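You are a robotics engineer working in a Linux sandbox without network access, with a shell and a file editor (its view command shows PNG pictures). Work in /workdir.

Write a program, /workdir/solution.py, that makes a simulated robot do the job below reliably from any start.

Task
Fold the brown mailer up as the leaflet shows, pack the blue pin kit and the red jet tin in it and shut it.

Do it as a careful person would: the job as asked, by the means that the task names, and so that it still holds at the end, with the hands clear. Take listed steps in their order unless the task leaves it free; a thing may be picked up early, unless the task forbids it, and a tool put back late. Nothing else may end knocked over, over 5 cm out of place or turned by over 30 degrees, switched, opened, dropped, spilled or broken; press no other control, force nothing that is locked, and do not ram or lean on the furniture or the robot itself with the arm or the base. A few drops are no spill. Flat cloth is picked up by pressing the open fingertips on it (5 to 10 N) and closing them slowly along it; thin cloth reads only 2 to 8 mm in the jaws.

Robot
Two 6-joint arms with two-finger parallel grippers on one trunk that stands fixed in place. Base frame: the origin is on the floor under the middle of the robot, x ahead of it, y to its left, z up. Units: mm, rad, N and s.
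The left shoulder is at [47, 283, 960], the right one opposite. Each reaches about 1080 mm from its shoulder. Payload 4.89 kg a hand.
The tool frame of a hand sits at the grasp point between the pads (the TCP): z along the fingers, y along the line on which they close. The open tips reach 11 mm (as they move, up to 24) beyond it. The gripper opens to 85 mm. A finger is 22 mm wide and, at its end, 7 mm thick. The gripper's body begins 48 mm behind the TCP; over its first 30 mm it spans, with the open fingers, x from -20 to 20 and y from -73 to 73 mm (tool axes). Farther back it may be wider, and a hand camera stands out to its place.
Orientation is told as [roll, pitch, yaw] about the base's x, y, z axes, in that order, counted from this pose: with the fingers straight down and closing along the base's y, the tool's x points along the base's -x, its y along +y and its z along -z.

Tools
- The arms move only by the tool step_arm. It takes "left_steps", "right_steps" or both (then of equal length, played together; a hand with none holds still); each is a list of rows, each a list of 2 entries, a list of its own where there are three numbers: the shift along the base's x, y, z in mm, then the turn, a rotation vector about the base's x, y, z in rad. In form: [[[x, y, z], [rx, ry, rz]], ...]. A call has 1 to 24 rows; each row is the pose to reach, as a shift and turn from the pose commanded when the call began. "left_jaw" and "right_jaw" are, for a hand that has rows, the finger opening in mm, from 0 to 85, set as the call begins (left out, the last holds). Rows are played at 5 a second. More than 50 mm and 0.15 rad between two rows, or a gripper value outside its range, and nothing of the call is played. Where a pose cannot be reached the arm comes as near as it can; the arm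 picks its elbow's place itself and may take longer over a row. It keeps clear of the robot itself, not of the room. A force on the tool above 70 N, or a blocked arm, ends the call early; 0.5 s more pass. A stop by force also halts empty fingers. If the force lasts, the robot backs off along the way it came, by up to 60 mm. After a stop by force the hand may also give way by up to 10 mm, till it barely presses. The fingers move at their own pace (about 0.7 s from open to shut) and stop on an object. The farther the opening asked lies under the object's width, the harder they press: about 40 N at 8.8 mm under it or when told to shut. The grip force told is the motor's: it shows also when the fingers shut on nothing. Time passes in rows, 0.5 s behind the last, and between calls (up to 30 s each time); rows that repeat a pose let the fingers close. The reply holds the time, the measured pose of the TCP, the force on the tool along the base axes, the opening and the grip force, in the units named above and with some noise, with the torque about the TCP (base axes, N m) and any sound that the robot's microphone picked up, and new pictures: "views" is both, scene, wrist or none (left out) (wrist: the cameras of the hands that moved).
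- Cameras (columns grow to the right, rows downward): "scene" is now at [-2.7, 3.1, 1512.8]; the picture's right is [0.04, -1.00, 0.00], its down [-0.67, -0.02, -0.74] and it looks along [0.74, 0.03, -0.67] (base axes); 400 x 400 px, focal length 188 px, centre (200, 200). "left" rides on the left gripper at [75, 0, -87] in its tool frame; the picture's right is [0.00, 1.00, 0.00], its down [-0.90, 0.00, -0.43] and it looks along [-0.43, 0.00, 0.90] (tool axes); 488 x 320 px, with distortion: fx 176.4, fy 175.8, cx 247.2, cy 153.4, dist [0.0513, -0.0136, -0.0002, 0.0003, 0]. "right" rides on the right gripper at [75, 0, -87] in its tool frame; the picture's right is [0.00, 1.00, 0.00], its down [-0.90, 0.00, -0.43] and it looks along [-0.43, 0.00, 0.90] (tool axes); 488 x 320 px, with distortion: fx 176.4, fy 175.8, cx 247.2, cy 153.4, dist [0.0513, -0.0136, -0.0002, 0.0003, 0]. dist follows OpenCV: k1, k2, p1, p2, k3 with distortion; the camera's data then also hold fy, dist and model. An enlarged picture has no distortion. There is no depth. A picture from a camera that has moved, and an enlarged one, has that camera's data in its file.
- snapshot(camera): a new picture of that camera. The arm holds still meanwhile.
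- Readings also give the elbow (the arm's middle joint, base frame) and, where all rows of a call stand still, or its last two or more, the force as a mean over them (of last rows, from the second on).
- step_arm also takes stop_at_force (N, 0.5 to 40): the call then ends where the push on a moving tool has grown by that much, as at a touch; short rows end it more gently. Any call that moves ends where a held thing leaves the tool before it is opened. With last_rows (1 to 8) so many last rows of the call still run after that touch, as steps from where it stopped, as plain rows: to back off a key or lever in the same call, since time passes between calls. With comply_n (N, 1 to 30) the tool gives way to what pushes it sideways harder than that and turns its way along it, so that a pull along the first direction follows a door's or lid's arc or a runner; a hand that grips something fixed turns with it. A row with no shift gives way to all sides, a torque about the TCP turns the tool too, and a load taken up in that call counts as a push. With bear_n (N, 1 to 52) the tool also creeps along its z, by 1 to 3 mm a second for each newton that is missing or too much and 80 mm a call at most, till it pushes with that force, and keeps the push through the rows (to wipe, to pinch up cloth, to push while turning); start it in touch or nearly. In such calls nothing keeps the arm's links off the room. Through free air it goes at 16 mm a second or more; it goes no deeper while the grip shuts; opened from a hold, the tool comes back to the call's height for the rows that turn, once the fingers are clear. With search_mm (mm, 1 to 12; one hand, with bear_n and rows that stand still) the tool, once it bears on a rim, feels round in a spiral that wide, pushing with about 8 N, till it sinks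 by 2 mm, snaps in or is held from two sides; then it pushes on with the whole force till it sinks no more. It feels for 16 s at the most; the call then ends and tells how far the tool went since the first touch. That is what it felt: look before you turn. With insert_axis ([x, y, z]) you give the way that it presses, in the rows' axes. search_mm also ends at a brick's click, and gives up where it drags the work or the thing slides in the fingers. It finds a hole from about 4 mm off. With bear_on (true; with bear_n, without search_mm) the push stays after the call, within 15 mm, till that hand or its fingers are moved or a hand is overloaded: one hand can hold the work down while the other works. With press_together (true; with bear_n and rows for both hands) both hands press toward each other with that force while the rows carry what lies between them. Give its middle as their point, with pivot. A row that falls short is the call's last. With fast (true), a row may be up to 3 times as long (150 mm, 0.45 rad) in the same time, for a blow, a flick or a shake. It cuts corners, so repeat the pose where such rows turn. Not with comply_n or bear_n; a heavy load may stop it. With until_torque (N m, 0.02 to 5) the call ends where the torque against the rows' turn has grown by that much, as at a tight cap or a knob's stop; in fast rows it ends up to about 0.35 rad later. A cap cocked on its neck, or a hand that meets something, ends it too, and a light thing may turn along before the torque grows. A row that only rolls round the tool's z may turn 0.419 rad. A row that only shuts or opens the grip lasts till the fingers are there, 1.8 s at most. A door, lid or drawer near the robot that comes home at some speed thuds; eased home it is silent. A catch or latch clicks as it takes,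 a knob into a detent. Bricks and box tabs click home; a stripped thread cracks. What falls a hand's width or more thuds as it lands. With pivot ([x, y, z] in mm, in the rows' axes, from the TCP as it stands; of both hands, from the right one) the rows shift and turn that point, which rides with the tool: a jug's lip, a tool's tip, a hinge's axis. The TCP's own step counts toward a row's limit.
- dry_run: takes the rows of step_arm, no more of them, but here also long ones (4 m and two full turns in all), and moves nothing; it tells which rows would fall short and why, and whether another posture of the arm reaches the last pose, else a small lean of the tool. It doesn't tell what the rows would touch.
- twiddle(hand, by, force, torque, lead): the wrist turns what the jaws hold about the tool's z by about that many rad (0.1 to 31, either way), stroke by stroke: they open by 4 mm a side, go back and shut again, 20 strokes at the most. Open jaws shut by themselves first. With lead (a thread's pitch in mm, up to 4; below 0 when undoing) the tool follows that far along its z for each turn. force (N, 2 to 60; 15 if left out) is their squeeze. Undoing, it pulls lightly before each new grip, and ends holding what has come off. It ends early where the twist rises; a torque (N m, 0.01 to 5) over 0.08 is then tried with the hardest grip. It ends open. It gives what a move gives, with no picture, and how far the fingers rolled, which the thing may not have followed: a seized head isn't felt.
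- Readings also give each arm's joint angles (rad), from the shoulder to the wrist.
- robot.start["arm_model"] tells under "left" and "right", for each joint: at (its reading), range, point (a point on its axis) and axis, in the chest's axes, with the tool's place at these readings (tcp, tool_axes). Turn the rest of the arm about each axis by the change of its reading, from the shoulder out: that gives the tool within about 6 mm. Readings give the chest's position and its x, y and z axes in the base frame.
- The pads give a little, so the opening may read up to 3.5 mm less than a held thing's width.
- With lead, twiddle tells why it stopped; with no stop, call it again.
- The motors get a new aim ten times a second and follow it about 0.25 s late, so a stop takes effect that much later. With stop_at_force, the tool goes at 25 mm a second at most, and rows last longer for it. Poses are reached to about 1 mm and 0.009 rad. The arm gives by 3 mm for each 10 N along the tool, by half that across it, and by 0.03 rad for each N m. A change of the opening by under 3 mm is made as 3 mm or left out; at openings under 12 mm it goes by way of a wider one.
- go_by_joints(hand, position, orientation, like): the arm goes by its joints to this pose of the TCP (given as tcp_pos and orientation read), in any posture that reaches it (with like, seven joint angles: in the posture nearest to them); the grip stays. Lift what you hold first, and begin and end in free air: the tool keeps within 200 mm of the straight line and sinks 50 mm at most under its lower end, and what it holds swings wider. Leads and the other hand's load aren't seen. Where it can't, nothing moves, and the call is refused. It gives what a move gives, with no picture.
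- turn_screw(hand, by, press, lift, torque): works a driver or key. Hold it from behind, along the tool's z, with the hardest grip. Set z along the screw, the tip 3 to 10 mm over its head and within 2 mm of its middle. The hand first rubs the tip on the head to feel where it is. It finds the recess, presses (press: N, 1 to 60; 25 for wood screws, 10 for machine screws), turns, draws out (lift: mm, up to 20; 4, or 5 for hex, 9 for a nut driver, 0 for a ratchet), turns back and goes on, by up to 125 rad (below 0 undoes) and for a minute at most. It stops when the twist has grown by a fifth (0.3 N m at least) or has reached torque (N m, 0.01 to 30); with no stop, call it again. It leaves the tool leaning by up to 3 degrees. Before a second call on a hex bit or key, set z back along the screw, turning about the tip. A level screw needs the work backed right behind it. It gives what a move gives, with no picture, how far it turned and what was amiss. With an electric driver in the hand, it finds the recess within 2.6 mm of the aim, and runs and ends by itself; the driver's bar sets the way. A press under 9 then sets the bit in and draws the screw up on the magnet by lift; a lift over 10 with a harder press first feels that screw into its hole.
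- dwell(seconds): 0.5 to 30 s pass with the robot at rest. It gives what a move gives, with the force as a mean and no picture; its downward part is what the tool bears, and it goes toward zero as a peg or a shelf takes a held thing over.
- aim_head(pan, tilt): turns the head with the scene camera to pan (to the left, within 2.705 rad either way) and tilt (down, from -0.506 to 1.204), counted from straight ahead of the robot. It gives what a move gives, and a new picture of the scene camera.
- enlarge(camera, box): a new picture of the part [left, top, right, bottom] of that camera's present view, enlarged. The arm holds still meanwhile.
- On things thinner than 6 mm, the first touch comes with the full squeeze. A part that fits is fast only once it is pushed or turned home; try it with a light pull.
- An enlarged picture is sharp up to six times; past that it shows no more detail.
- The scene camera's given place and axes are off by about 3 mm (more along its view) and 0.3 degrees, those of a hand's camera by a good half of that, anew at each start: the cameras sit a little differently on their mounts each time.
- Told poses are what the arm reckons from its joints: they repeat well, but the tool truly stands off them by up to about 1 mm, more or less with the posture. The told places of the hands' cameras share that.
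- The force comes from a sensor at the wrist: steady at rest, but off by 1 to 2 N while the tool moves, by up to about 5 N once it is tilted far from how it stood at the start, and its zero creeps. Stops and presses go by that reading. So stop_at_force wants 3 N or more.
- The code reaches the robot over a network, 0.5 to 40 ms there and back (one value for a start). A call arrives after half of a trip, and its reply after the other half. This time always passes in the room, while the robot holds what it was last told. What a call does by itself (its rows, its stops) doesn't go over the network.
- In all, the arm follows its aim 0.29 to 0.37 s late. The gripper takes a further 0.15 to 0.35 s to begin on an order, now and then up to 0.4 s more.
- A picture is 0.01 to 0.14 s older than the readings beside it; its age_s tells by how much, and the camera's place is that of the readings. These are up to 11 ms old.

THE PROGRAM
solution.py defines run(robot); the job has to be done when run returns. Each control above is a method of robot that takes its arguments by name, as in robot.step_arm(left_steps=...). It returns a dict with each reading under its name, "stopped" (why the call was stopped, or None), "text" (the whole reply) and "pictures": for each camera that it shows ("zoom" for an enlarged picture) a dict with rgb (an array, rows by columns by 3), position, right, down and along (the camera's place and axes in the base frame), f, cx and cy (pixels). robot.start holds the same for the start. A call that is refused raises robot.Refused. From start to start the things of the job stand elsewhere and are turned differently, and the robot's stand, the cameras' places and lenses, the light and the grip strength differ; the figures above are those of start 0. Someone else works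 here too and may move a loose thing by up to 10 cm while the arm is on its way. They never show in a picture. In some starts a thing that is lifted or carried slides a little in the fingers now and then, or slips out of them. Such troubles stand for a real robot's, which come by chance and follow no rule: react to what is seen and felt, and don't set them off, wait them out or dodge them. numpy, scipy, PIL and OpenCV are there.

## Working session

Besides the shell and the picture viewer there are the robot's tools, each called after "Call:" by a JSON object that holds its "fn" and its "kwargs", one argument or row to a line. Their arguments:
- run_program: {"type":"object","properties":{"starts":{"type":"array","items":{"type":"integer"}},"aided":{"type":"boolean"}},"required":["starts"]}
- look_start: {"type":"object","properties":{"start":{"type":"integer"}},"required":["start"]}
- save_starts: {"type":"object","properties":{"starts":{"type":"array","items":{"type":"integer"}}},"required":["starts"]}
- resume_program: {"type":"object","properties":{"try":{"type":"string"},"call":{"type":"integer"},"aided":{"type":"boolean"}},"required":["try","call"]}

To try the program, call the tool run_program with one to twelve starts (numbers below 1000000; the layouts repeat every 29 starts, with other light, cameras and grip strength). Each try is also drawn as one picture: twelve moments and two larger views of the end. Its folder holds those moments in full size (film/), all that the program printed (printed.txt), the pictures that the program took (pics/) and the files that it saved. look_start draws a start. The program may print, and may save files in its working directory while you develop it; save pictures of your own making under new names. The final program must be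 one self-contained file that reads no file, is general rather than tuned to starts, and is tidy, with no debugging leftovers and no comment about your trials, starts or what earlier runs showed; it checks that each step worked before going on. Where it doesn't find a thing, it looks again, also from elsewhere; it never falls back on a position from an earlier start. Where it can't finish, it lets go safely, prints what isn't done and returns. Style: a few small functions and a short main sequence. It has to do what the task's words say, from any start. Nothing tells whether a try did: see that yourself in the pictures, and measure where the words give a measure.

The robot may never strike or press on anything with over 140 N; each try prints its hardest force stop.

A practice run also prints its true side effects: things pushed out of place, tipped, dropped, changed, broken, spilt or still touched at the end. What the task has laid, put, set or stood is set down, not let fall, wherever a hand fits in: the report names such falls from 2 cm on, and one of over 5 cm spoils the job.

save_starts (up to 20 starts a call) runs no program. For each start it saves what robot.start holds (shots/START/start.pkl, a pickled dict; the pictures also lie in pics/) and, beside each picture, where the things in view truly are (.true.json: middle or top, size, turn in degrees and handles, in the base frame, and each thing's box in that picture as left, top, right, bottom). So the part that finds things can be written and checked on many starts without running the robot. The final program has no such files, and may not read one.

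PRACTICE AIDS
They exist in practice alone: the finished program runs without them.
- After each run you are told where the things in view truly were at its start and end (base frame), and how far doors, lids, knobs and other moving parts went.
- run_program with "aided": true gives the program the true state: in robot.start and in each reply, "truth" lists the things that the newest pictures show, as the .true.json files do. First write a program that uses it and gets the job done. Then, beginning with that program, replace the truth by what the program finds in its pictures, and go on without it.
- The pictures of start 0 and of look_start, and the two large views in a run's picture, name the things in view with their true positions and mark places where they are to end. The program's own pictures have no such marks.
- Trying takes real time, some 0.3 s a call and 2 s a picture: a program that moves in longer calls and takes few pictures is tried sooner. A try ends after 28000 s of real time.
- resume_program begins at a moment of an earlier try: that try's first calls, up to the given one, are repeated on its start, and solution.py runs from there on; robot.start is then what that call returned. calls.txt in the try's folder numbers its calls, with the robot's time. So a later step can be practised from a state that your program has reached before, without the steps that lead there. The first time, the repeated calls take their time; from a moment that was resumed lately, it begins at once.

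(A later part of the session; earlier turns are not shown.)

View /workdir/pics/a.png

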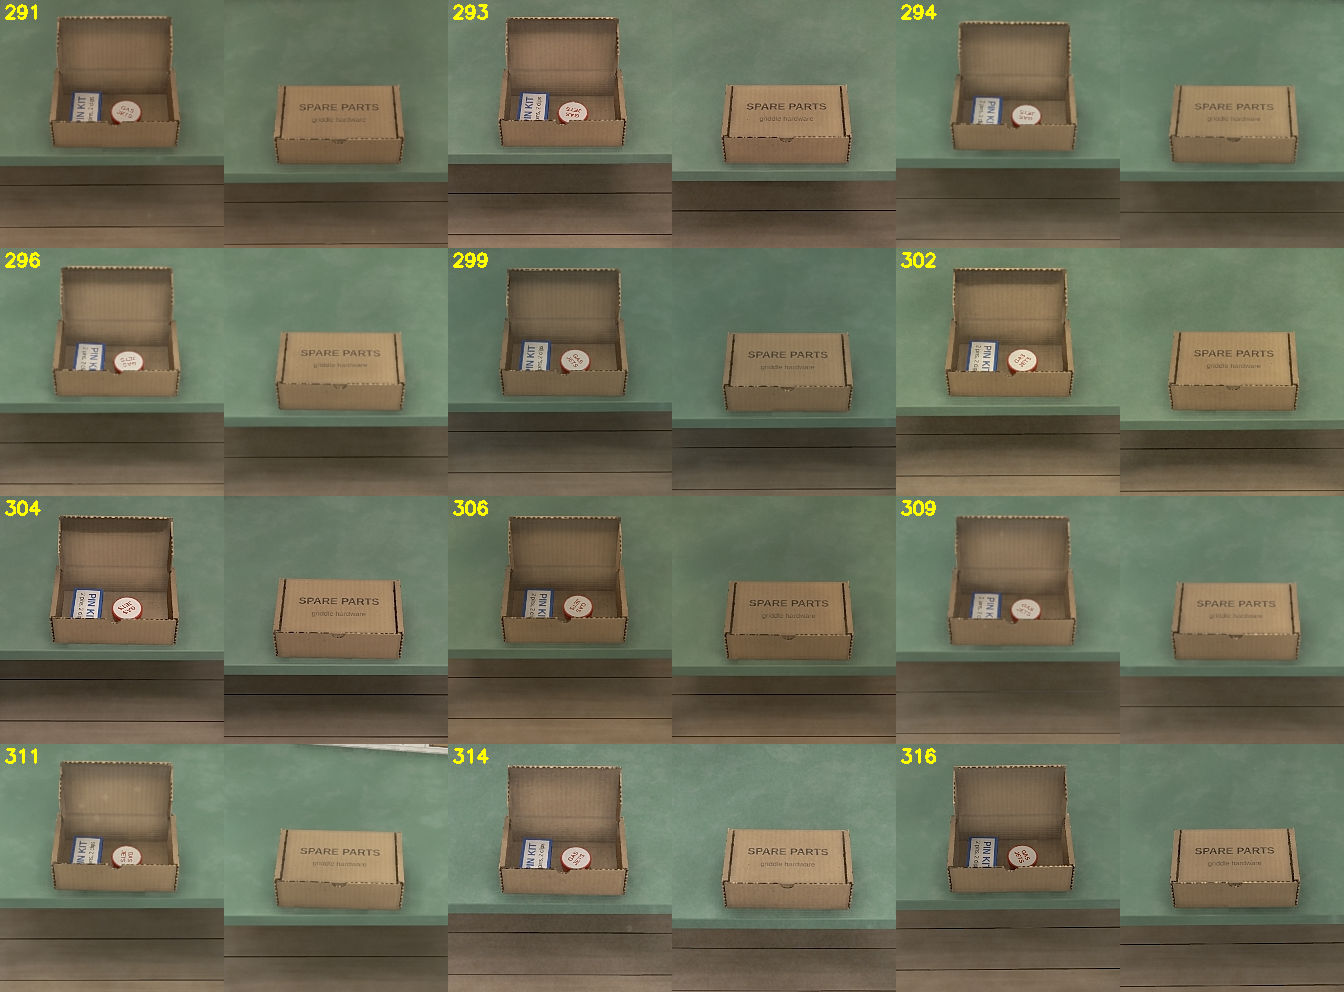

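Call:
{"fn": "run_program", "kwargs": {
  "starts": [414,417,419,424,429,434,431,433]
}}

```text
start 414: the program ran to its end; ended at 704 s after 327 calls; force stops 0; side effects: none; picture: runs/048_start414/film.png
truly, at the start (base frame, mm): brown mailer middle [676.0, -23.0, 741.0], turned -68.0 degrees; blue pin kit middle [752.0, 308.0, 749.0], turned -116.0 degrees; brown mailer inside top [680.0, -22.0, 743.0], turned -68.0 degrees; red jet tin middle [854.0, -295.0, 749.0], turned 26.0 degrees; brown mailer right front ear middle [640.0, -167.0, 741.0], turned to -0.0 degrees (shut 90.0, open 0.0); brown mailer left inner wall middle [602.0, 162.0, 741.0], turned to 0.0 degrees (shut 90.0, open 0.0); brown mailer left wall top middle [615.0, 130.0, 741.0], turned to 0.0 degrees (shut 90.0, open 0.0); brown mailer left outer wall middle [627.0, 98.0, 741.0], turned to -0.0 degrees (shut 90.0, open 0.0); brown mailer right wall top middle [737.0, -176.0, 741.0], turned to 0.0 degrees (shut 90.0, open 0.0); brown mailer left front ear middle [551.0, 56.0, 741.0], turned to -0.0 degrees (shut 90.0, open 0.0); brown mailer right outer wall middle [724.0, -144.0, 741.0], turned to -0.0 degrees (shut 90.0, open 0.0); brown mailer right inner wall middle [750.0, -208.0, 741.0], turned to 0.0 degrees (shut 90.0, open 0.0); brown mailer front wall middle [594.0, -56.0, 741.0], turned to 0.0 degrees (shut 90.0, open 0.0); brown mailer left back ear middle [712.0, 121.0, 741.0], turned to 0.0 degrees (shut 90.0, open 0.0); brown mailer right back ear middle [801.0, -102.0, 741.0], turned to 0.0 degrees (shut 90.0, open 0.0); brown mailer left lid wing middle [797.0, 144.0, 741.0], turned to 0.0 degrees (shut 90.0, open 0.0)
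truly, at the end (base frame, mm): brown mailer left wall top middle [628.0, 94.0, 804.0], turned to 92.3 degrees (shut 90.0, open 0.0); brown mailer right wall top middle [626.0, -96.0, 805.0], turned to 83.5 degrees (shut 90.0, open 0.0); brown mailer left outer wall middle [628.0, 97.0, 773.0], turned to 89.6 degrees (shut 90.0, open 0.0); brown mailer right outer wall middle [626.0, -100.0, 773.0], turned to 89.6 degrees (shut 90.0, open 0.0); brown mailer left lid wing middle [628.0, 85.0, 779.0], turned to 91.5 degrees (shut 90.0, open 0.0); brown mailer right lid wing middle [627.0, -88.0, 779.0], turned to 91.4 degrees (shut 90.0, open 0.0); brown mailer left inner wall middle [628.0, 90.0, 773.0], turned to 87.1 degrees (shut 90.0, open 0.0); brown mailer right inner wall middle [626.0, -93.0, 774.0], turned to 95.8 degrees (shut 90.0, open 0.0); brown mailer lid middle [627.0, -1.0, 802.0], turned to 91.2 degrees (shut 90.0, open 0.0); brown mailer back wall middle [683.0, -2.0, 773.0], turned to 91.2 degrees (shut 90.0, open 0.0); brown mailer front wall middle [570.0, -1.0, 773.0], turned to 89.2 degrees (shut 90.0, open 0.0)
truly, parts that move: brown mailer right front ear turns from 90 (shut) to 0 (open) degrees: -0 at the start, -0.1 to 149.6 on the way, 89.5 at the end; brown mailer left inner wall turns from 90 (shut) to 0 (open) degrees: 0 at the start, 0 to 98.8 on the way, 87.1 at the end; brown mailer left wall top turns from 90 (shut) to 0 (open) degrees: 0 at the start, 0 to 98.2 on the way, 92.3 at the end; brown mailer left outer wall turns from 90 (shut) to 0 (open) degrees: -0 at the start, -0 to 90.4 on the way, 89.6 at the end; brown mailer right wall top turns from 90 (shut) to 0 (open) degrees: 0 at the start, -0.1 to 93.2 on the way,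 83.5 at the end; brown mailer left front ear turns from 90 (shut) to 0 (open) degrees: -0 at the start, -1.5 to 152.7 on the way, 89.5 at the end; brown mailer right outer wall turns from 90 (shut) to 0 (open) degrees: -0 at the start, -0 to 90.4 on the way, 89.6 at the end; brown mailer right inner wall turns from 90 (shut) to 0 (open) degrees: 0 at the start, -0.1 to 107 on the way, 95.8 at the end
The mailer is folded, packed and shut.

start 417: the program ran to its end; ended at 721 s after 335 calls; force stops 0; side effects: none; picture: runs/048_start417/film.png
truly, at the start (base frame, mm): brown mailer middle [739.0, 25.0, 741.0], turned -84.0 degrees; blue pin kit middle [758.0, 481.0, 749.0], turned 148.0 degrees; brown mailer inside top [743.0, 25.0, 743.0], turned -84.0 degrees; red jet tin middle [732.0, -283.0, 749.0], turned 40.0 degrees; brown mailer right front ear middle [665.0, -104.0, 741.0], turned to -0.0 degrees (shut 90.0, open 0.0); brown mailer right inner wall middle [760.0, -173.0, 741.0], turned to 0.0 degrees (shut 90.0, open 0.0); brown mailer right wall top middle [756.0, -139.0, 741.0], turned to 0.0 degrees (shut 90.0, open 0.0); brown mailer right outer wall middle [753.0, -105.0, 741.0], turned to -0.0 degrees (shut 90.0, open 0.0); brown mailer left front ear middle [640.0, 135.0, 741.0], turned to -0.0 degrees (shut 90.0, open 0.0); brown mailer left inner wall middle [717.0, 223.0, 741.0], turned to 0.0 degrees (shut 90.0, open 0.0); brown mailer front wall middle [652.0, 15.0, 741.0], turned to 0.0 degrees (shut 90.0, open 0.0); brown mailer left wall top middle [721.0, 189.0, 741.0], turned to 0.0 degrees (shut 90.0, open 0.0); brown mailer left outer wall middle [725.0, 154.0, 741.0], turned to -0.0 degrees (shut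 90.0, open 0.0); brown mailer right back ear middle [838.0, -85.0, 741.0], turned to 0.0 degrees (shut 90.0, open 0.0); brown mailer left back ear middle [812.0, 153.0, 741.0], turned to 0.0 degrees (shut 90.0, open 0.0); brown mailer back wall middle [826.0, 34.0, 741.0], turned to -0.0 degrees (shut 90.0, open 0.0)
truly, at the end (base frame, mm): brown mailer middle [622.0, -4.0, 741.0], turned -90.0 degrees; brown mailer right wall top middle [622.0, -99.0, 805.0], turned to 81.3 degrees (shut 90.0, open 0.0); brown mailer left wall top middle [622.0, 91.0, 805.0], turned to 85.4 degrees (shut 90.0, open 0.0); brown mailer right outer wall middle [622.0, -103.0, 773.0], turned to 89.6 degrees (shut 90.0, open 0.0); brown mailer left outer wall middle [622.0, 94.0, 773.0], turned to 89.6 degrees (shut 90.0, open 0.0); brown mailer left lid wing middle [623.0, 83.0, 779.0], turned to 90.3 degrees (shut 90.0, open 0.0); brown mailer right inner wall middle [622.0, -96.0, 775.0], turned to 98.0 degrees (shut 90.0, open 0.0); brown mailer left inner wall middle [622.0, 87.0, 774.0], turned to 93.9 degrees (shut 90.0, open 0.0); brown mailer lid middle [623.0, -4.0, 802.0], turned to 91.5 degrees (shut 90.0, open 0.0); brown mailer back wall middle [678.0, -4.0, 773.0], turned to 90.9 degrees (shut 90.0, open 0.0); brown mailer tuck flap middle [568.0, -4.0, 772.0], turned to 88.1 degrees (shut 90.0, open 0.0); brown mailer front wall middle [565.0, -4.0, 773.0], turned to 89.4 degrees (shut 90.0, open 0.0)
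truly, parts that move: brown mailer right front ear turns from 90 (shut) to 0 (open) degrees: -0 at the start, -0 to 152.3 on the way, 89.5 at the end; brown mailer right inner wall turns from 90 (shut) to 0 (open) degrees: 0 at the start, -0.1 to 102.6 on the way, 98 at the end; brown mailer right wall top turns from 90 (shut) to 0 (open) degrees: 0 at the start, -0.1 to 97.8 on the way, 81.3 at the end; brown mailer right outer wall turns from 90 (shut) to 0 (open) degrees: -0 at the start, -0 to 90.4 on the way, 89.6 at the end; brown mailer left front ear turns from 90 (shut) to 0 (open) degrees: -0 at the start, -1.5 to 150.1 on the way, 89.5 at the end; brown mailer left inner wall turns from 90 (shut) to 0 (open) degrees: 0 at the start, 0 to 107.3 on the way, 93.9 at the end; brown mailer front wall turns from 90 (shut) to 0 (open) degrees: 0 at the start, 0 to 131.5 on the way, 89.4 at the end; brown mailer left wall top turns from 90 (shut) to 0 (open) degrees: 0 at the start, 0 to 98.2 on the way, 85.4 at the end
The mailer is folded, packed and shut.

start 419: the program ran to its end; ended at 763 s after 352 calls; force stops 0; side effects: none; picture: runs/048_start419/film.png
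truly, at the start (base frame, mm): brown mailer middle [774.0, -65.0, 741.0], turned -33.0 degrees; blue pin kit middle [731.0, 213.0, 749.0], turned 99.0 degrees; brown mailer inside top [776.0, -62.0, 743.0], turned -33.0 degrees; red jet tin middle [807.0, -281.0, 749.0], turned -38.0 degrees; brown mailer left inner wall middle [608.0, 44.0, 741.0], turned to 0.0 degrees (shut 90.0, open 0.0); brown mailer front wall middle [726.0, -138.0, 741.0], turned to 0.0 degrees (shut 90.0, open 0.0); brown mailer left front ear middle [626.0, -72.0, 741.0], turned to -0.0 degrees (shut 90.0, open 0.0); brown mailer left wall top middle [636.0, 26.0, 741.0], turned to -0.0 degrees (shut 90.0, open 0.0); brown mailer left outer wall middle [665.0, 6.0, 741.0], turned to -0.0 degrees (shut 90.0, open 0.0); brown mailer left back ear middle [721.0, 73.0, 741.0], turned to 0.0 degrees (shut 90.0, open 0.0); brown mailer right front ear middle [826.0, -203.0, 741.0], turned to -0.0 degrees (shut 90.0, open 0.0); brown mailer left lid wing middle [778.0, 142.0, 741.0], turned to 0.0 degrees (shut 90.0, open 0.0); brown mailer right outer wall middle [882.0, -137.0, 741.0], turned to -0.0 degrees (shut 90.0, open 0.0)
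truly, at the end (base frame, mm): brown mailer left wall top middle [671.0, 96.0, 805.0], turned to 81.7 degrees (shut 90.0, open 0.0); brown mailer right wall top middle [669.0, -94.0, 805.0], turned to 82.5 degrees (shut 90.0, open 0.0); brown mailer left outer wall middle [671.0, 99.0, 773.0], turned to 89.6 degrees (shut 90.0, open 0.0); brown mailer right outer wall middle [669.0, -98.0, 773.0], turned to 89.6 degrees (shut 90.0, open 0.0); brown mailer left inner wall middle [671.0, 92.0, 774.0], turned to 97.6 degrees (shut 90.0, open 0.0); brown mailer right inner wall middle [669.0, -91.0, 774.0], turned to 96.8 degrees (shut 90.0, open 0.0); brown mailer lid middle [670.0, 1.0, 802.0], turned to 91.2 degrees (shut 90.0, open 0.0); brown mailer back wall middle [726.0, 0.0, 773.0], turned to 91.2 degrees (shut 90.0, open 0.0); brown mailer tuck flap middle [616.0, 1.0, 772.0], turned to 88.4 degrees (shut 90.0, open 0.0); brown mailer front wall middle [613.0, 1.0, 773.0], turned to 89.2 degrees (shut 90.0, open 0.0)
truly, parts that move: brown mailer left inner wall turns from 90 (shut) to 0 (open) degrees: 0 at the start, 0 to 107.2 on the way, 97.6 at the end; brown mailer front wall turns from 90 (shut) to 0 (open) degrees: 0 at the start, 0 to 131.9 on the way, 89.2 at the end; brown mailer left front ear turns from 90 (shut) to 0 (open) degrees: -0 at the start, -1.3 to 152.3 on the way, 89.5 at the end; brown mailer left wall top turns from 90 (shut) to 0 (open) degrees: -0 at the start, -0 to 98.1 on the way, 81.7 at the end; brown mailer left outer wall turns from 90 (shut) to 0 (open) degrees: -0 at the start, -0 to 90.4 on the way, 89.6 at the end; brown mailer left back ear turns from 90 (shut) to 0 (open) degrees: 0 at the start, -14.2 to 153.8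 on the way, 89.5 at the end; brown mailer right front ear turns from 90 (shut) to 0 (open) degrees: -0 at the start, -0 to 149.7 on the way, 89.5 at the end; brown mailer left lid wing turns from 90 (shut) to 0 (open) degrees: 0 at the start, -1.4 to 159.3 on the way, 92.4 at the end
The mailer is folded, packed and shut.

start 424: the program ran to its end; ended at 711 s after 336 calls; force stops 0; side effects: none; picture: runs/048_start424/film.png
truly, at the start (base frame, mm): brown mailer middle [752.0, 28.0, 741.0], turned -43.0 degrees; blue pin kit middle [721.0, 276.0, 749.0], turned 67.0 degrees; brown mailer inside top [755.0, 31.0, 743.0], turned -43.0 degrees; red jet tin middle [843.0, -454.0, 749.0], turned 73.0 degrees; brown mailer left inner wall middle [607.0, 165.0, 741.0], turned to 0.0 degrees (shut 90.0, open 0.0); brown mailer left wall top middle [632.0, 141.0, 741.0], turned to 0.0 degrees (shut 90.0, open 0.0); brown mailer left outer wall middle [657.0, 117.0, 741.0], turned to -0.0 degrees (shut 90.0, open 0.0); brown mailer left back ear middle [724.0, 174.0, 741.0], turned to 0.0 degrees (shut 90.0, open 0.0); brown mailer left front ear middle [605.0, 48.0, 741.0], turned to -0.0 degrees (shut 90.0, open 0.0); brown mailer left lid wing middle [791.0, 231.0, 741.0], turned to 0.0 degrees (shut 90.0, open 0.0); brown mailer back wall middle [812.0, 93.0, 741.0], turned to -0.0 degrees (shut 90.0, open 0.0); brown mailer lid middle [872.0, 155.0, 741.0], turned to -0.0 degrees (shut 90.0, open 0.0); brown mailer front wall middle [692.0, -36.0, 741.0], turned to 0.0 degrees (shut 90.0, open 0.0); brown mailer tuck flap middle [928.0, 216.0, 741.0], turned to -0.0 degrees (shut 90.0, open 0.0); brown mailer right back ear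 middle [899.0, 9.0, 741.0], turned to 0.0 degrees (shut 90.0, open 0.0); brown mailer right outer wall middle [847.0, -61.0, 741.0], turned to -0.0 degrees (shut 90.0, open 0.0)
truly, at the end (base frame, mm): brown mailer left wall top middle [675.0, 94.0, 805.0], turned to 85.3 degrees (shut 90.0, open 0.0); brown mailer right wall top middle [673.0, -96.0, 805.0], turned to 85.3 degrees (shut 90.0, open 0.0); brown mailer left outer wall middle [675.0, 98.0, 773.0], turned to 89.6 degrees (shut 90.0, open 0.0); brown mailer right outer wall middle [673.0, -99.0, 773.0], turned to 89.6 degrees (shut 90.0, open 0.0); brown mailer left inner wall middle [675.0, 90.0, 774.0], turned to 94.1 degrees (shut 90.0, open 0.0); brown mailer right inner wall middle [673.0, -92.0, 774.0], turned to 94.1 degrees (shut 90.0, open 0.0); brown mailer lid middle [674.0, -1.0, 802.0], turned to 91.2 degrees (shut 90.0, open 0.0); brown mailer back wall middle [729.0, -2.0, 773.0], turned to 91.2 degrees (shut 90.0, open 0.0); brown mailer tuck flap middle [620.0, 0.0, 772.0], turned to 88.4 degrees (shut 90.0, open 0.0); brown mailer front wall middle [617.0, 0.0, 773.0], turned to 89.2 degrees (shut 90.0, open 0.0)
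truly, parts that move: brown mailer left inner wall turns from 90 (shut) to 0 (open) degrees: 0 at the start, 0 to 107.4 on the way, 94.1 at the end; brown mailer left wall top turns from 90 (shut) to 0 (open) degrees: 0 at the start, 0 to 98.1 on the way, 85.3 at the end; brown mailer left outer wall turns from 90 (shut) to 0 (open) degrees: -0 at the start, -0 to 90.4 on the way, 89.6 at the end; brown mailer left back ear turns from 90 (shut) to 0 (open) degrees: 0 at the start, -14.3 to 154.7 on the way, 89.5 at the end; brown mailer left front ear turns from 90 (shut) to 0 (open) degrees: -0 at the start, -1.5 to 149.8 on the way, 89.5 at the end; brown mailer left lid wing turns from 90 (shut) to 0 (open) degrees: 0 at the start, -1.6 to 159.8 on the way, 92.7 at the end; brown mailer back wall turns from 90 (shut) to 0 (open) degrees: -0 at the start, -0.2 to 147.5 on the way, 91.2 at the end; brown mailer lid turns from 90 (shut) to 0 (open) degrees: -0 at the start, -55.8 to 91.2 on the way, 91.2 at the end
The mailer is folded, packed and shut.

start 429: the program ran to its end; ended at 699 s after 334 calls; force stops 0; side effects: none; picture: runs/048_start429/film.png
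truly, at the start (base frame, mm): brown mailer middle [754.0, 34.0, 741.0], turned -73.0 degrees; blue pin kit middle [850.0, 315.0, 749.0], turned -11.0 degrees; brown mailer inside top [758.0, 35.0, 743.0], turned -73.0 degrees; red jet tin middle [950.0, -203.0, 749.0], turned 42.0 degrees; brown mailer left inner wall middle [694.0, 224.0, 741.0], turned to 0.0 degrees (shut 90.0, open 0.0); brown mailer left front ear middle [635.0, 123.0, 741.0], turned to -0.0 degrees (shut 90.0, open 0.0); brown mailer left wall top middle [705.0, 191.0, 741.0], turned to 0.0 degrees (shut 90.0, open 0.0); brown mailer left outer wall middle [715.0, 158.0, 741.0], turned to -0.0 degrees (shut 90.0, open 0.0); brown mailer left back ear middle [801.0, 175.0, 741.0], turned to 0.0 degrees (shut 90.0, open 0.0); brown mailer front wall middle [670.0, 8.0, 741.0], turned to 0.0 degrees (shut 90.0, open 0.0)
truly, at the end (base frame, mm): brown mailer right wall top middle [670.0, -99.0, 805.0], turned to 78.4 degrees (shut 90.0, open 0.0); brown mailer left wall top middle [670.0, 92.0, 805.0], turned to 82.4 degrees (shut 90.0, open 0.0); brown mailer right outer wall middle [670.0, -102.0, 773.0], turned to 89.7 degrees (shut 90.0, open 0.0); brown mailer left outer wall middle [670.0, 95.0, 773.0], turned to 89.6 degrees (shut 90.0, open 0.0); brown mailer left lid wing middle [671.0, 83.0, 780.0], turned to 90.4 degrees (shut 90.0, open 0.0); brown mailer right inner wall middle [670.0, -95.0, 775.0], turned to 100.8 degrees (shut 90.0, open 0.0); brown mailer left inner wall middle [670.0, 88.0, 774.0], turned to 96.9 degrees (shut 90.0, open 0.0); brown mailer lid middle [670.0, -3.0, 803.0], turned to 90.7 degrees (shut 90.0, open 0.0); brown mailer back wall middle [726.0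, -4.0, 773.0], turned to 90.9 degrees (shut 90.0, open 0.0); brown mailer tuck flap middle [616.0, -3.0, 773.0], turned to 88.9 degrees (shut 90.0, open 0.0); brown mailer front wall middle [613.0, -3.0, 773.0], turned to 89.3 degrees (shut 90.0, open 0.0)
truly, parts that move: brown mailer left inner wall turns from 90 (shut) to 0 (open) degrees: 0 at the start, 0 to 108.2 on the way, 96.9 at the end; brown mailer left front ear turns from 90 (shut) to 0 (open) degrees: -0 at the start, -1.4 to 153.2 on the way, 89.5 at the end; brown mailer left wall top turns from 90 (shut) to 0 (open) degrees: 0 at the start, 0 to 98.2 on the way, 82.4 at the end; brown mailer left outer wall turns from 90 (shut) to 0 (open) degrees: -0 at the start, -0 to 90.4 on the way, 89.6 at the end; brown mailer left back ear turns from 90 (shut) to 0 (open) degrees: 0 at the start, -14 to 149.7 on the way, 89.5 at the end; brown mailer front wall turns from 90 (shut) to 0 (open) degrees: 0 at the start, 0 to 130.8 on the way, 89.3 at the end; brown mailer right inner wall turns from 90 (shut) to 0 (open) degrees: 0 at the start, -0.1 to 106.7 on the way, 100.8 at the end; brown mailer right wall top turns from 90 (shut) to 0 (open) degrees: 0 at the start, -0.1 to 85.2 on the way, 78.4 at the end
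The mailer is folded, packed and shut.

start 434: the program ran to its end; ended at 732 s after 352 calls; force stops 0; side effects: none; picture: runs/048_start434/film.png
truly, at the start (base frame, mm): brown mailer middle [732.0, 3.0, 741.0], turned -123.0 degrees; blue pin kit middle [642.0, 374.0, 749.0], turned -156.0 degrees; brown mailer inside top [735.0, 1.0, 743.0], turned -123.0 degrees; red jet tin middle [739.0, -248.0, 749.0], turned -54.0 degrees; brown mailer right inner wall middle [622.0, -163.0, 741.0], turned to 0.0 degrees (shut 90.0, open 0.0); brown mailer right wall top middle [641.0, -135.0, 741.0], turned to 0.0 degrees (shut 90.0, open 0.0); brown mailer right back ear middle [738.0, -145.0, 741.0], turned to 0.0 degrees (shut 90.0, open 0.0); brown mailer right outer wall middle [660.0, -106.0, 741.0], turned to -0.0 degrees (shut 90.0, open 0.0); brown mailer right lid wing middle [817.0, -185.0, 741.0], turned to 0.0 degrees (shut 90.0, open 0.0); brown mailer right front ear middle [594.0, -50.0, 741.0], turned to -0.0 degrees (shut 90.0, open 0.0); brown mailer left front ear middle [725.0, 151.0, 741.0], turned to -0.0 degrees (shut 90.0, open 0.0); brown mailer back wall middle [806.0, -45.0, 741.0], turned to -0.0 degrees (shut 90.0, open 0.0); brown mailer left inner wall middle [841.0, 169.0, 741.0], turned to 0.0 degrees (shut 90.0, open 0.0); brown mailer lid middle [878.0, -93.0, 741.0], turned to -0.0 degrees (shut 90.0, open 0.0); brown mailer left wall top middle [823.0, 141.0, 741.0], turned to 0.0 degrees (shut 90.0, open 0.0); brown mailer left outer wall middle [803.0, 112.0, 741.0], turned to -0.0 degrees (shut 90.0, open 0.0)
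truly, at the end (base frame, mm): brown mailer left wall top middle [622.0, 94.0, 805.0], turned to 85.7 degrees (shut 90.0, open 0.0); brown mailer right wall top middle [621.0, -96.0, 805.0], turned to 85.5 degrees (shut 90.0, open 0.0); brown mailer left outer wall middle [622.0, 98.0, 773.0], turned to 89.6 degrees (shut 90.0, open 0.0); brown mailer right outer wall middle [621.0, -99.0, 773.0], turned to 89.6 degrees (shut 90.0, open 0.0); brown mailer left inner wall middle [622.0, 90.0, 774.0], turned to 93.6 degrees (shut 90.0, open 0.0); brown mailer right inner wall middle [621.0, -92.0, 774.0], turned to 93.8 degrees (shut 90.0, open 0.0); brown mailer lid middle [622.0, -1.0, 802.0], turned to 91.1 degrees (shut 90.0, open 0.0); brown mailer back wall middle [677.0, -1.0, 773.0], turned to 91.2 degrees (shut 90.0, open 0.0); brown mailer tuck flap middle [568.0, 0.0, 772.0], turned to 88.5 degrees (shut 90.0, open 0.0); brown mailer front wall middle [565.0, 0.0, 773.0], turned to 89.2 degrees (shut 90.0, open 0.0)
truly, parts that move: brown mailer right inner wall turns from 90 (shut) to 0 (open) degrees: 0 at the start, -0.1 to 103.7 on the way, 93.8 at the end; brown mailer right wall top turns from 90 (shut) to 0 (open) degrees: 0 at the start, -0.1 to 94 on the way, 85.5 at the end; brown mailer right back ear turns from 90 (shut) to 0 (open) degrees: 0 at the start, -24.2 to 150.8 on the way, 89.5 at the end; brown mailer right outer wall turns from 90 (shut) to 0 (open) degrees: -0 at the start, -0 to 90.4 on the way, 89.6 at the end; brown mailer right lid wing turns from 90 (shut) to 0 (open) degrees: 0 at the start, 0 to 155.5 on the way, 90.1 at the end; brown mailer right front ear turns from 90 (shut) to 0 (open) degrees: -0 at the start, -0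 to 150 on the way, 89.5 at the end; brown mailer left front ear turns from 90 (shut) to 0 (open) degrees: -0 at the start, -1.4 to 154.3 on the way, 89.5 at the end; brown mailer back wall turns from 90 (shut) to 0 (open) degrees: -0 at the start, -0.2 to 147.5 on the way, 91.2 at the end
The mailer is folded, packed and shut.

start 431: the program ran to its end; ended at 696 s after 336 calls; force stops 0; side effects: none; picture: runs/048_start431/film.png
truly, at the start (base frame, mm): brown mailer middle [716.0, 105.0, 741.0], turned -113.0 degrees; blue pin kit middle [807.0, 494.0, 749.0], turned -157.0 degrees; brown mailer inside top [720.0, 103.0, 743.0], turned -113.0 degrees; red jet tin middle [667.0, -299.0, 749.0], turned -169.0 degrees; brown mailer right inner wall middle [640.0, -79.0, 741.0], turned to 0.0 degrees (shut 90.0, open 0.0); brown mailer right wall top middle [653.0, -47.0, 741.0], turned to 0.0 degrees (shut 90.0, open 0.0); brown mailer right front ear middle [590.0, 27.0, 741.0], turned to -0.0 degrees (shut 90.0, open 0.0); brown mailer right outer wall middle [667.0, -15.0, 741.0], turned to -0.0 degrees (shut 90.0, open 0.0); brown mailer right back ear middle [750.0, -39.0, 741.0], turned to 0.0 degrees (shut 90.0, open 0.0); brown mailer left front ear middle [682.0, 249.0, 741.0], turned to -0.0 degrees (shut 90.0, open 0.0); brown mailer front wall middle [635.0, 139.0, 741.0], turned to 0.0 degrees (shut 90.0, open 0.0); brown mailer right lid wing middle [836.0, -64.0, 741.0], turned to 0.0 degrees (shut 90.0, open 0.0); brown mailer back wall middle [798.0, 71.0, 741.0], turned to -0.0 degrees (shut 90.0, open 0.0); brown mailer left outer wall middle [766.0, 225.0, 741.0], turned to -0.0 degrees (shut 90.0, open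 0.0); brown mailer left wall top middle [779.0, 257.0, 741.0], turned to 0.0 degrees (shut 90.0, open 0.0); brown mailer left inner wall middle [793.0, 289.0, 741.0], turned to 0.0 degrees (shut 90.0, open 0.0)
truly, at the end (base frame, mm): brown mailer right wall top middle [670.0, -100.0, 805.0], turned to 83.5 degrees (shut 90.0, open 0.0); brown mailer left wall top middle [670.0, 90.0, 805.0], turned to 83.4 degrees (shut 90.0, open 0.0); brown mailer right outer wall middle [670.0, -103.0, 773.0], turned to 89.6 degrees (shut 90.0, open 0.0); brown mailer right inner wall middle [670.0, -96.0, 774.0], turned to 95.8 degrees (shut 90.0, open 0.0); brown mailer left outer wall middle [670.0, 94.0, 773.0], turned to 89.6 degrees (shut 90.0, open 0.0); brown mailer left inner wall middle [670.0, 87.0, 774.0], turned to 95.9 degrees (shut 90.0, open 0.0); brown mailer lid middle [670.0, -5.0, 802.0], turned to 91.2 degrees (shut 90.0, open 0.0); brown mailer tuck flap middle [616.0, -5.0, 772.0], turned to 88.4 degrees (shut 90.0, open 0.0); brown mailer front wall middle [613.0, -5.0, 773.0], turned to 89.2 degrees (shut 90.0, open 0.0)
truly, parts that move: brown mailer right inner wall turns from 90 (shut) to 0 (open) degrees: 0 at the start, -0.1 to 107.7 on the way, 95.8 at the end; brown mailer right wall top turns from 90 (shut) to 0 (open) degrees: 0 at the start, -0.1 to 95.4 on the way, 83.5 at the end; brown mailer right front ear turns from 90 (shut) to 0 (open) degrees: -0 at the start, -0 to 150.9 on the way, 89.5 at the end; brown mailer right outer wall turns from 90 (shut) to 0 (open) degrees: -0 at the start, -0 to 90.4 on the way, 89.6 at the end; brown mailer right back ear turns from 90 (shut) to 0 (open) degrees: 0 at the start, -24.1 to 153.1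 on the way, 89.5 at the end; brown mailer left front ear turns from 90 (shut) to 0 (open) degrees: -0 at the start, -1.5 to 151.3 on the way, 89.5 at the end; brown mailer front wall turns from 90 (shut) to 0 (open) degrees: 0 at the start, 0 to 131.4 on the way, 89.2 at the end; brown mailer right lid wing turns from 90 (shut) to 0 (open) degrees: 0 at the start, 0 to 159.5 on the way, 91.6 at the end
The mailer is folded, packed and shut.

start 433: the program ran to its end; ended at 741 s after 348 calls; force stops 0; side effects: none; picture: runs/048_start433/film.png
truly, at the start (base frame, mm): brown mailer middle [768.0, 122.0, 741.0], turned 34.0 degrees; blue pin kit middle [908.0, 498.0, 749.0], turned 80.0 degrees; brown mailer inside top [766.0, 126.0, 743.0], turned 34.0 degrees; red jet tin middle [835.0, -149.0, 749.0], turned 106.0 degrees; brown mailer left front ear middle [718.0, -17.0, 741.0], turned to -0.0 degrees (shut 90.0, open 0.0); brown mailer left inner wall middle [604.0, 11.0, 741.0], turned to -0.0 degrees (shut 90.0, open 0.0); brown mailer left wall top middle [632.0, 30.0, 741.0], turned to -0.0 degrees (shut 90.0, open 0.0); brown mailer left outer wall middle [661.0, 50.0, 741.0], turned to -0.0 degrees (shut 90.0, open 0.0); brown mailer front wall middle [818.0, 50.0, 741.0], turned to 0.0 degrees (shut 90.0, open 0.0); brown mailer left back ear middle [621.0, 127.0, 741.0], turned to 0.0 degrees (shut 90.0, open 0.0)
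truly, at the end (base frame, mm): brown mailer left wall top middle [674.0, 95.0, 805.0], turned to 83.3 degrees (shut 90.0, open 0.0); brown mailer right wall top middle [673.0, -95.0, 805.0], turned to 82.8 degrees (shut 90.0, open 0.0); brown mailer left outer wall middle [674.0, 98.0, 773.0], turned to 89.6 degrees (shut 90.0, open 0.0); brown mailer right outer wall middle [673.0, -99.0, 773.0], turned to 89.6 degrees (shut 90.0, open 0.0); brown mailer left inner wall middle [674.0, 91.0, 774.0], turned to 96.0 degrees (shut 90.0, open 0.0); brown mailer right inner wall middle [674.0, -92.0, 774.0], turned to 96.5 degrees (shut 90.0, open 0.0); brown mailer lid middle [674.0, 0.0, 802.0], turned to 91.4 degrees (shut 90.0, open 0.0); brown mailer tuck flap middle [620.0, 0.0, 772.0], turned to 88.1 degrees (shut 90.0, open 0.0); brown mailer front wall middle [617.0, 0.0, 773.0], turned to 89.3 degrees (shut 90.0, open 0.0)
truly, parts that move: brown mailer left front ear turns from 90 (shut) to 0 (open) degrees: -0 at the start, -1.3 to 153.3 on the way, 89.5 at the end; brown mailer left inner wall turns from 90 (shut) to 0 (open) degrees: -0 at the start, -0 to 102.5 on the way, 96 at the end; brown mailer left wall top turns from 90 (shut) to 0 (open) degrees: -0 at the start, -0 to 98.4 on the way, 83.3 at the end; brown mailer left outer wall turns from 90 (shut) to 0 (open) degrees: -0 at the start, -0 to 90.4 on the way, 89.6 at the end; brown mailer front wall turns from 90 (shut) to 0 (open) degrees: 0 at the start, 0 to 132 on the way, 89.3 at the end; brown mailer left back ear turns from 90 (shut) to 0 (open) degrees: 0 at the start, -14.6 to 152.9 on the way, 89.5 at the end; brown mailer back wall turns from 90 (shut) to 0 (open) degrees: -0 at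 the start, -0.3 to 147.5 on the way, 89.8 at the end; brown mailer right back ear turns from 90 (shut) to 0 (open) degrees: 0 at the start, -24 to 150.5 on the way, 89.5 at the end
The mailer is folded, packed and shut.
```

```bash
cd /workdir && cmp solution.py dev/final_047.py && echo same; wc -l solution.py; ls -d runs/048_* ; for d in runs/048_*; do ls $d/pics | grep zoom.png | tail -2 | tr '\n' ' '; echo; done
```

```text
same
960 solution.py
runs/048_start414
runs/048_start417
runs/048_start419
runs/048_start424
runs/048_start429
runs/048_start431
runs/048_start433
runs/048_start434
350_zoom.png 371_zoom.png 
360_zoom.png 381_zoom.png 
377_zoom.png 398_zoom.png 
359_zoom.png 381_zoom.png 
358_zoom.png 379_zoom.png 
361_zoom.png 382_zoom.png 
372_zoom.png 393_zoom.png 
376_zoom.png 397_zoom.png 
```

```bash
cd /workdir && ls runs/048_start414 runs/048_start414/film; python3 - <<'E'
import glob,os
from PIL import Image, ImageDraw
ds=sorted(glob.glob('runs/048_*'))
W=400
M=Image.new('RGB',(W*4,W*4),'white')
for i,d in enumerate(ds):
    z=sorted(glob.glob(d+'/pics/*_zoom.png'))[-2:]
    for j,p in enumerate(z):
        im=Image.open(p).convert('RGB'); im.thumbnail((W,W))
        ImageDraw.Draw(im).text((4,4),d[-3:]+' '+os.path.basename(p),fill='yellow')
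        M.paste(im,(((i%2)*2+j)*W,(i//2)*W))
os.makedirs('pics',exist_ok=True)
M.save('pics/a.png')
E
for d in runs/048_*; do echo == $d; tail -5 $d/printed.txt; done
```

```text
runs/048_start414:
calls.txt
film
film.png
pics
printed.txt
solution.py

runs/048_start414/film:
00_0s.png
01_24s.png
02_49s.png
03_90s.png
04_118s.png
05_158s.png
06_202s.png
07_264s.png
08_331s.png
09_460s.png
10_576s.png
11_704s.png
== runs/048_start414
The mailer is folded, packed and shut.
== runs/048_start417
The mailer is folded, packed and shut.
== runs/048_start419
The mailer is folded, packed and shut.
== runs/048_start424
The mailer is folded, packed and shut.
== runs/048_start429
The mailer is folded, packed and shut.
== runs/048_start431
The mailer is folded, packed and shut.
== runs/048_start433
The mailer is folded, packed and shut.
== runs/048_start434
The mailer is folded, packed and shut.
```

View /workdir/pics/a.png

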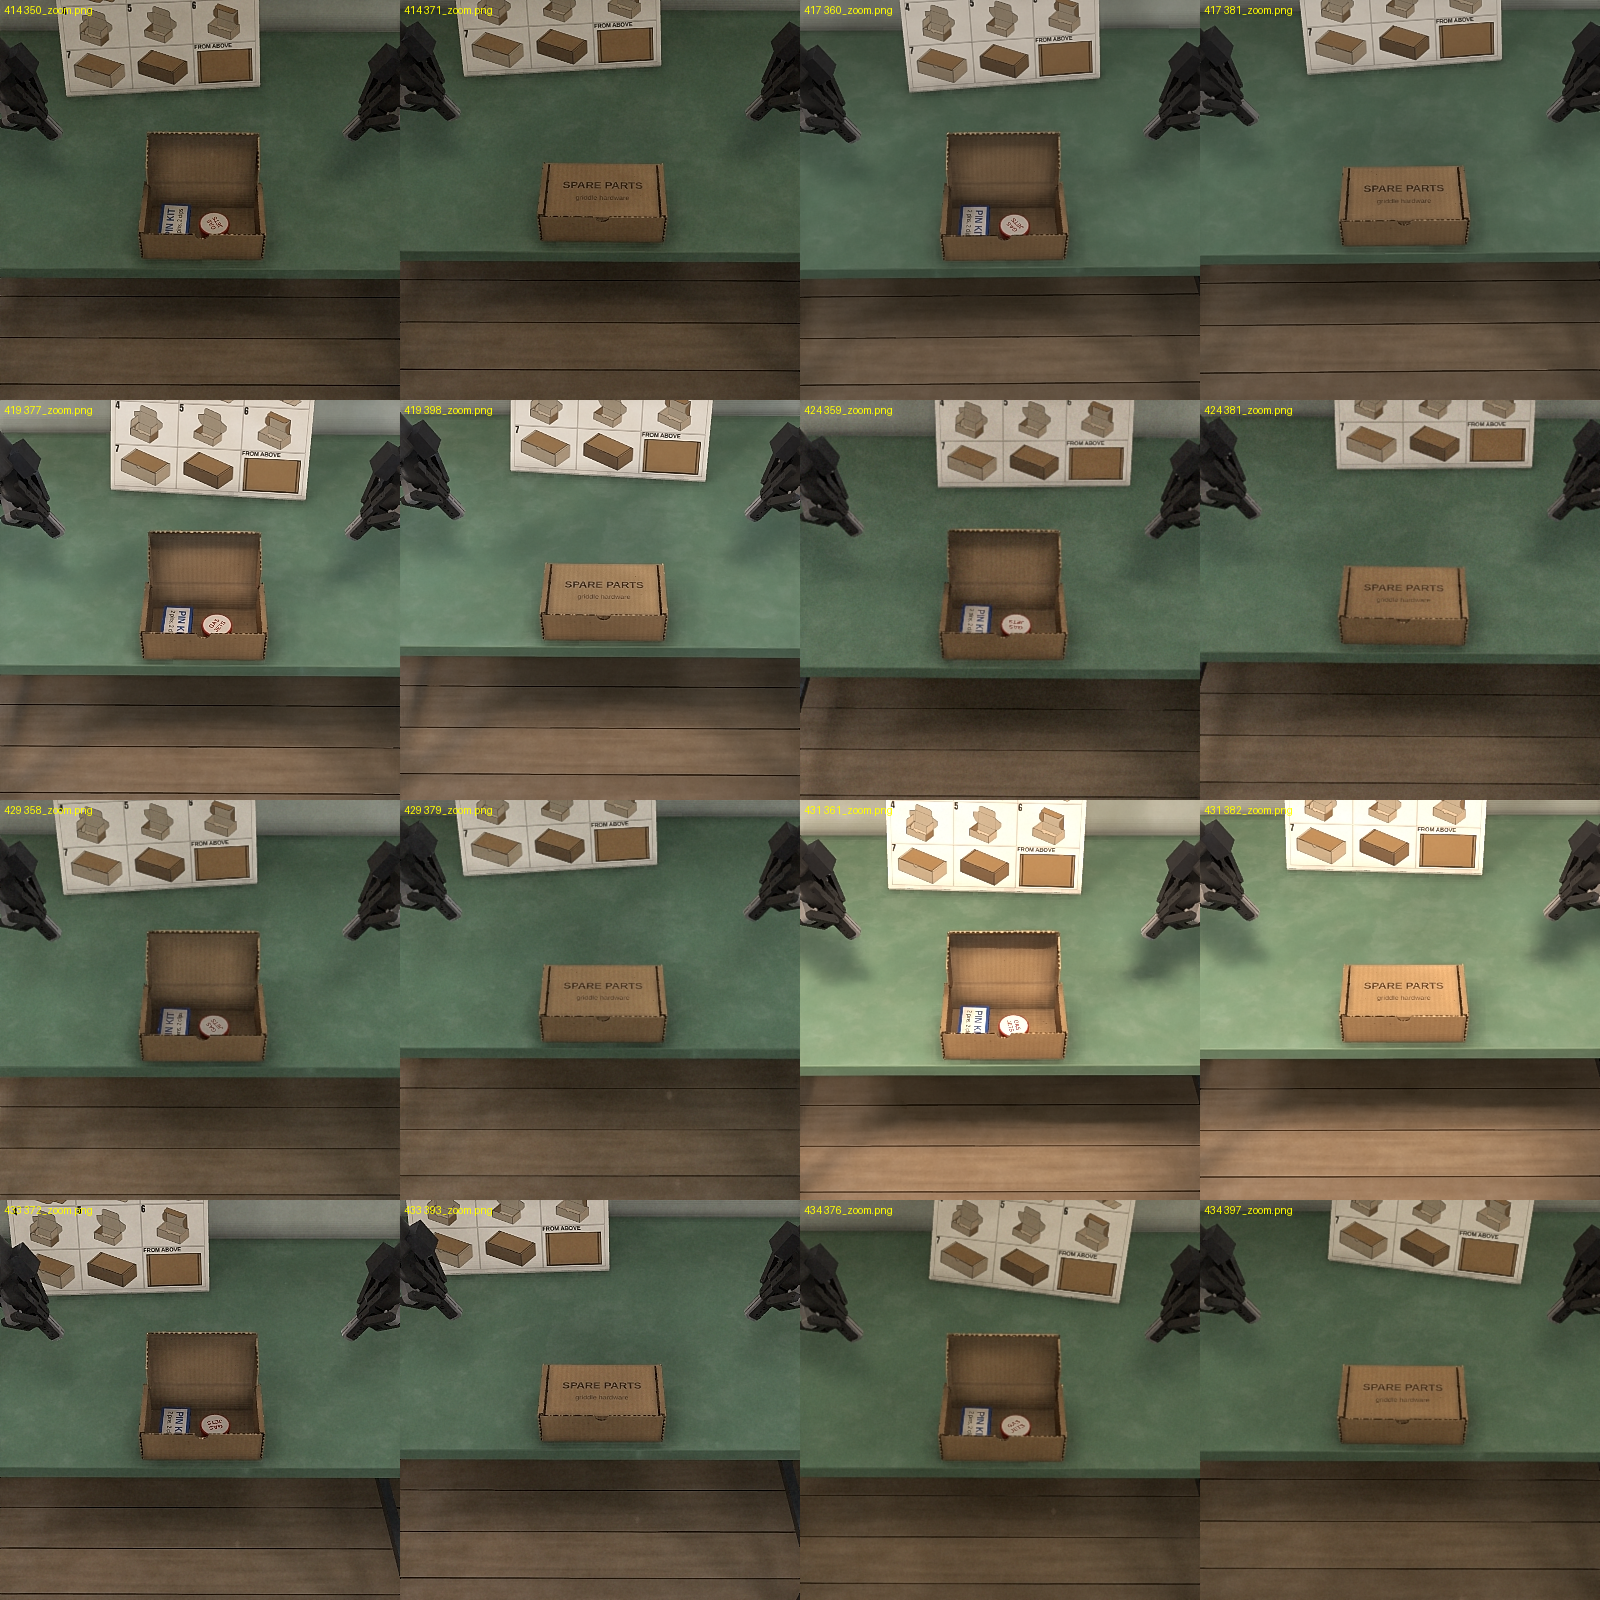

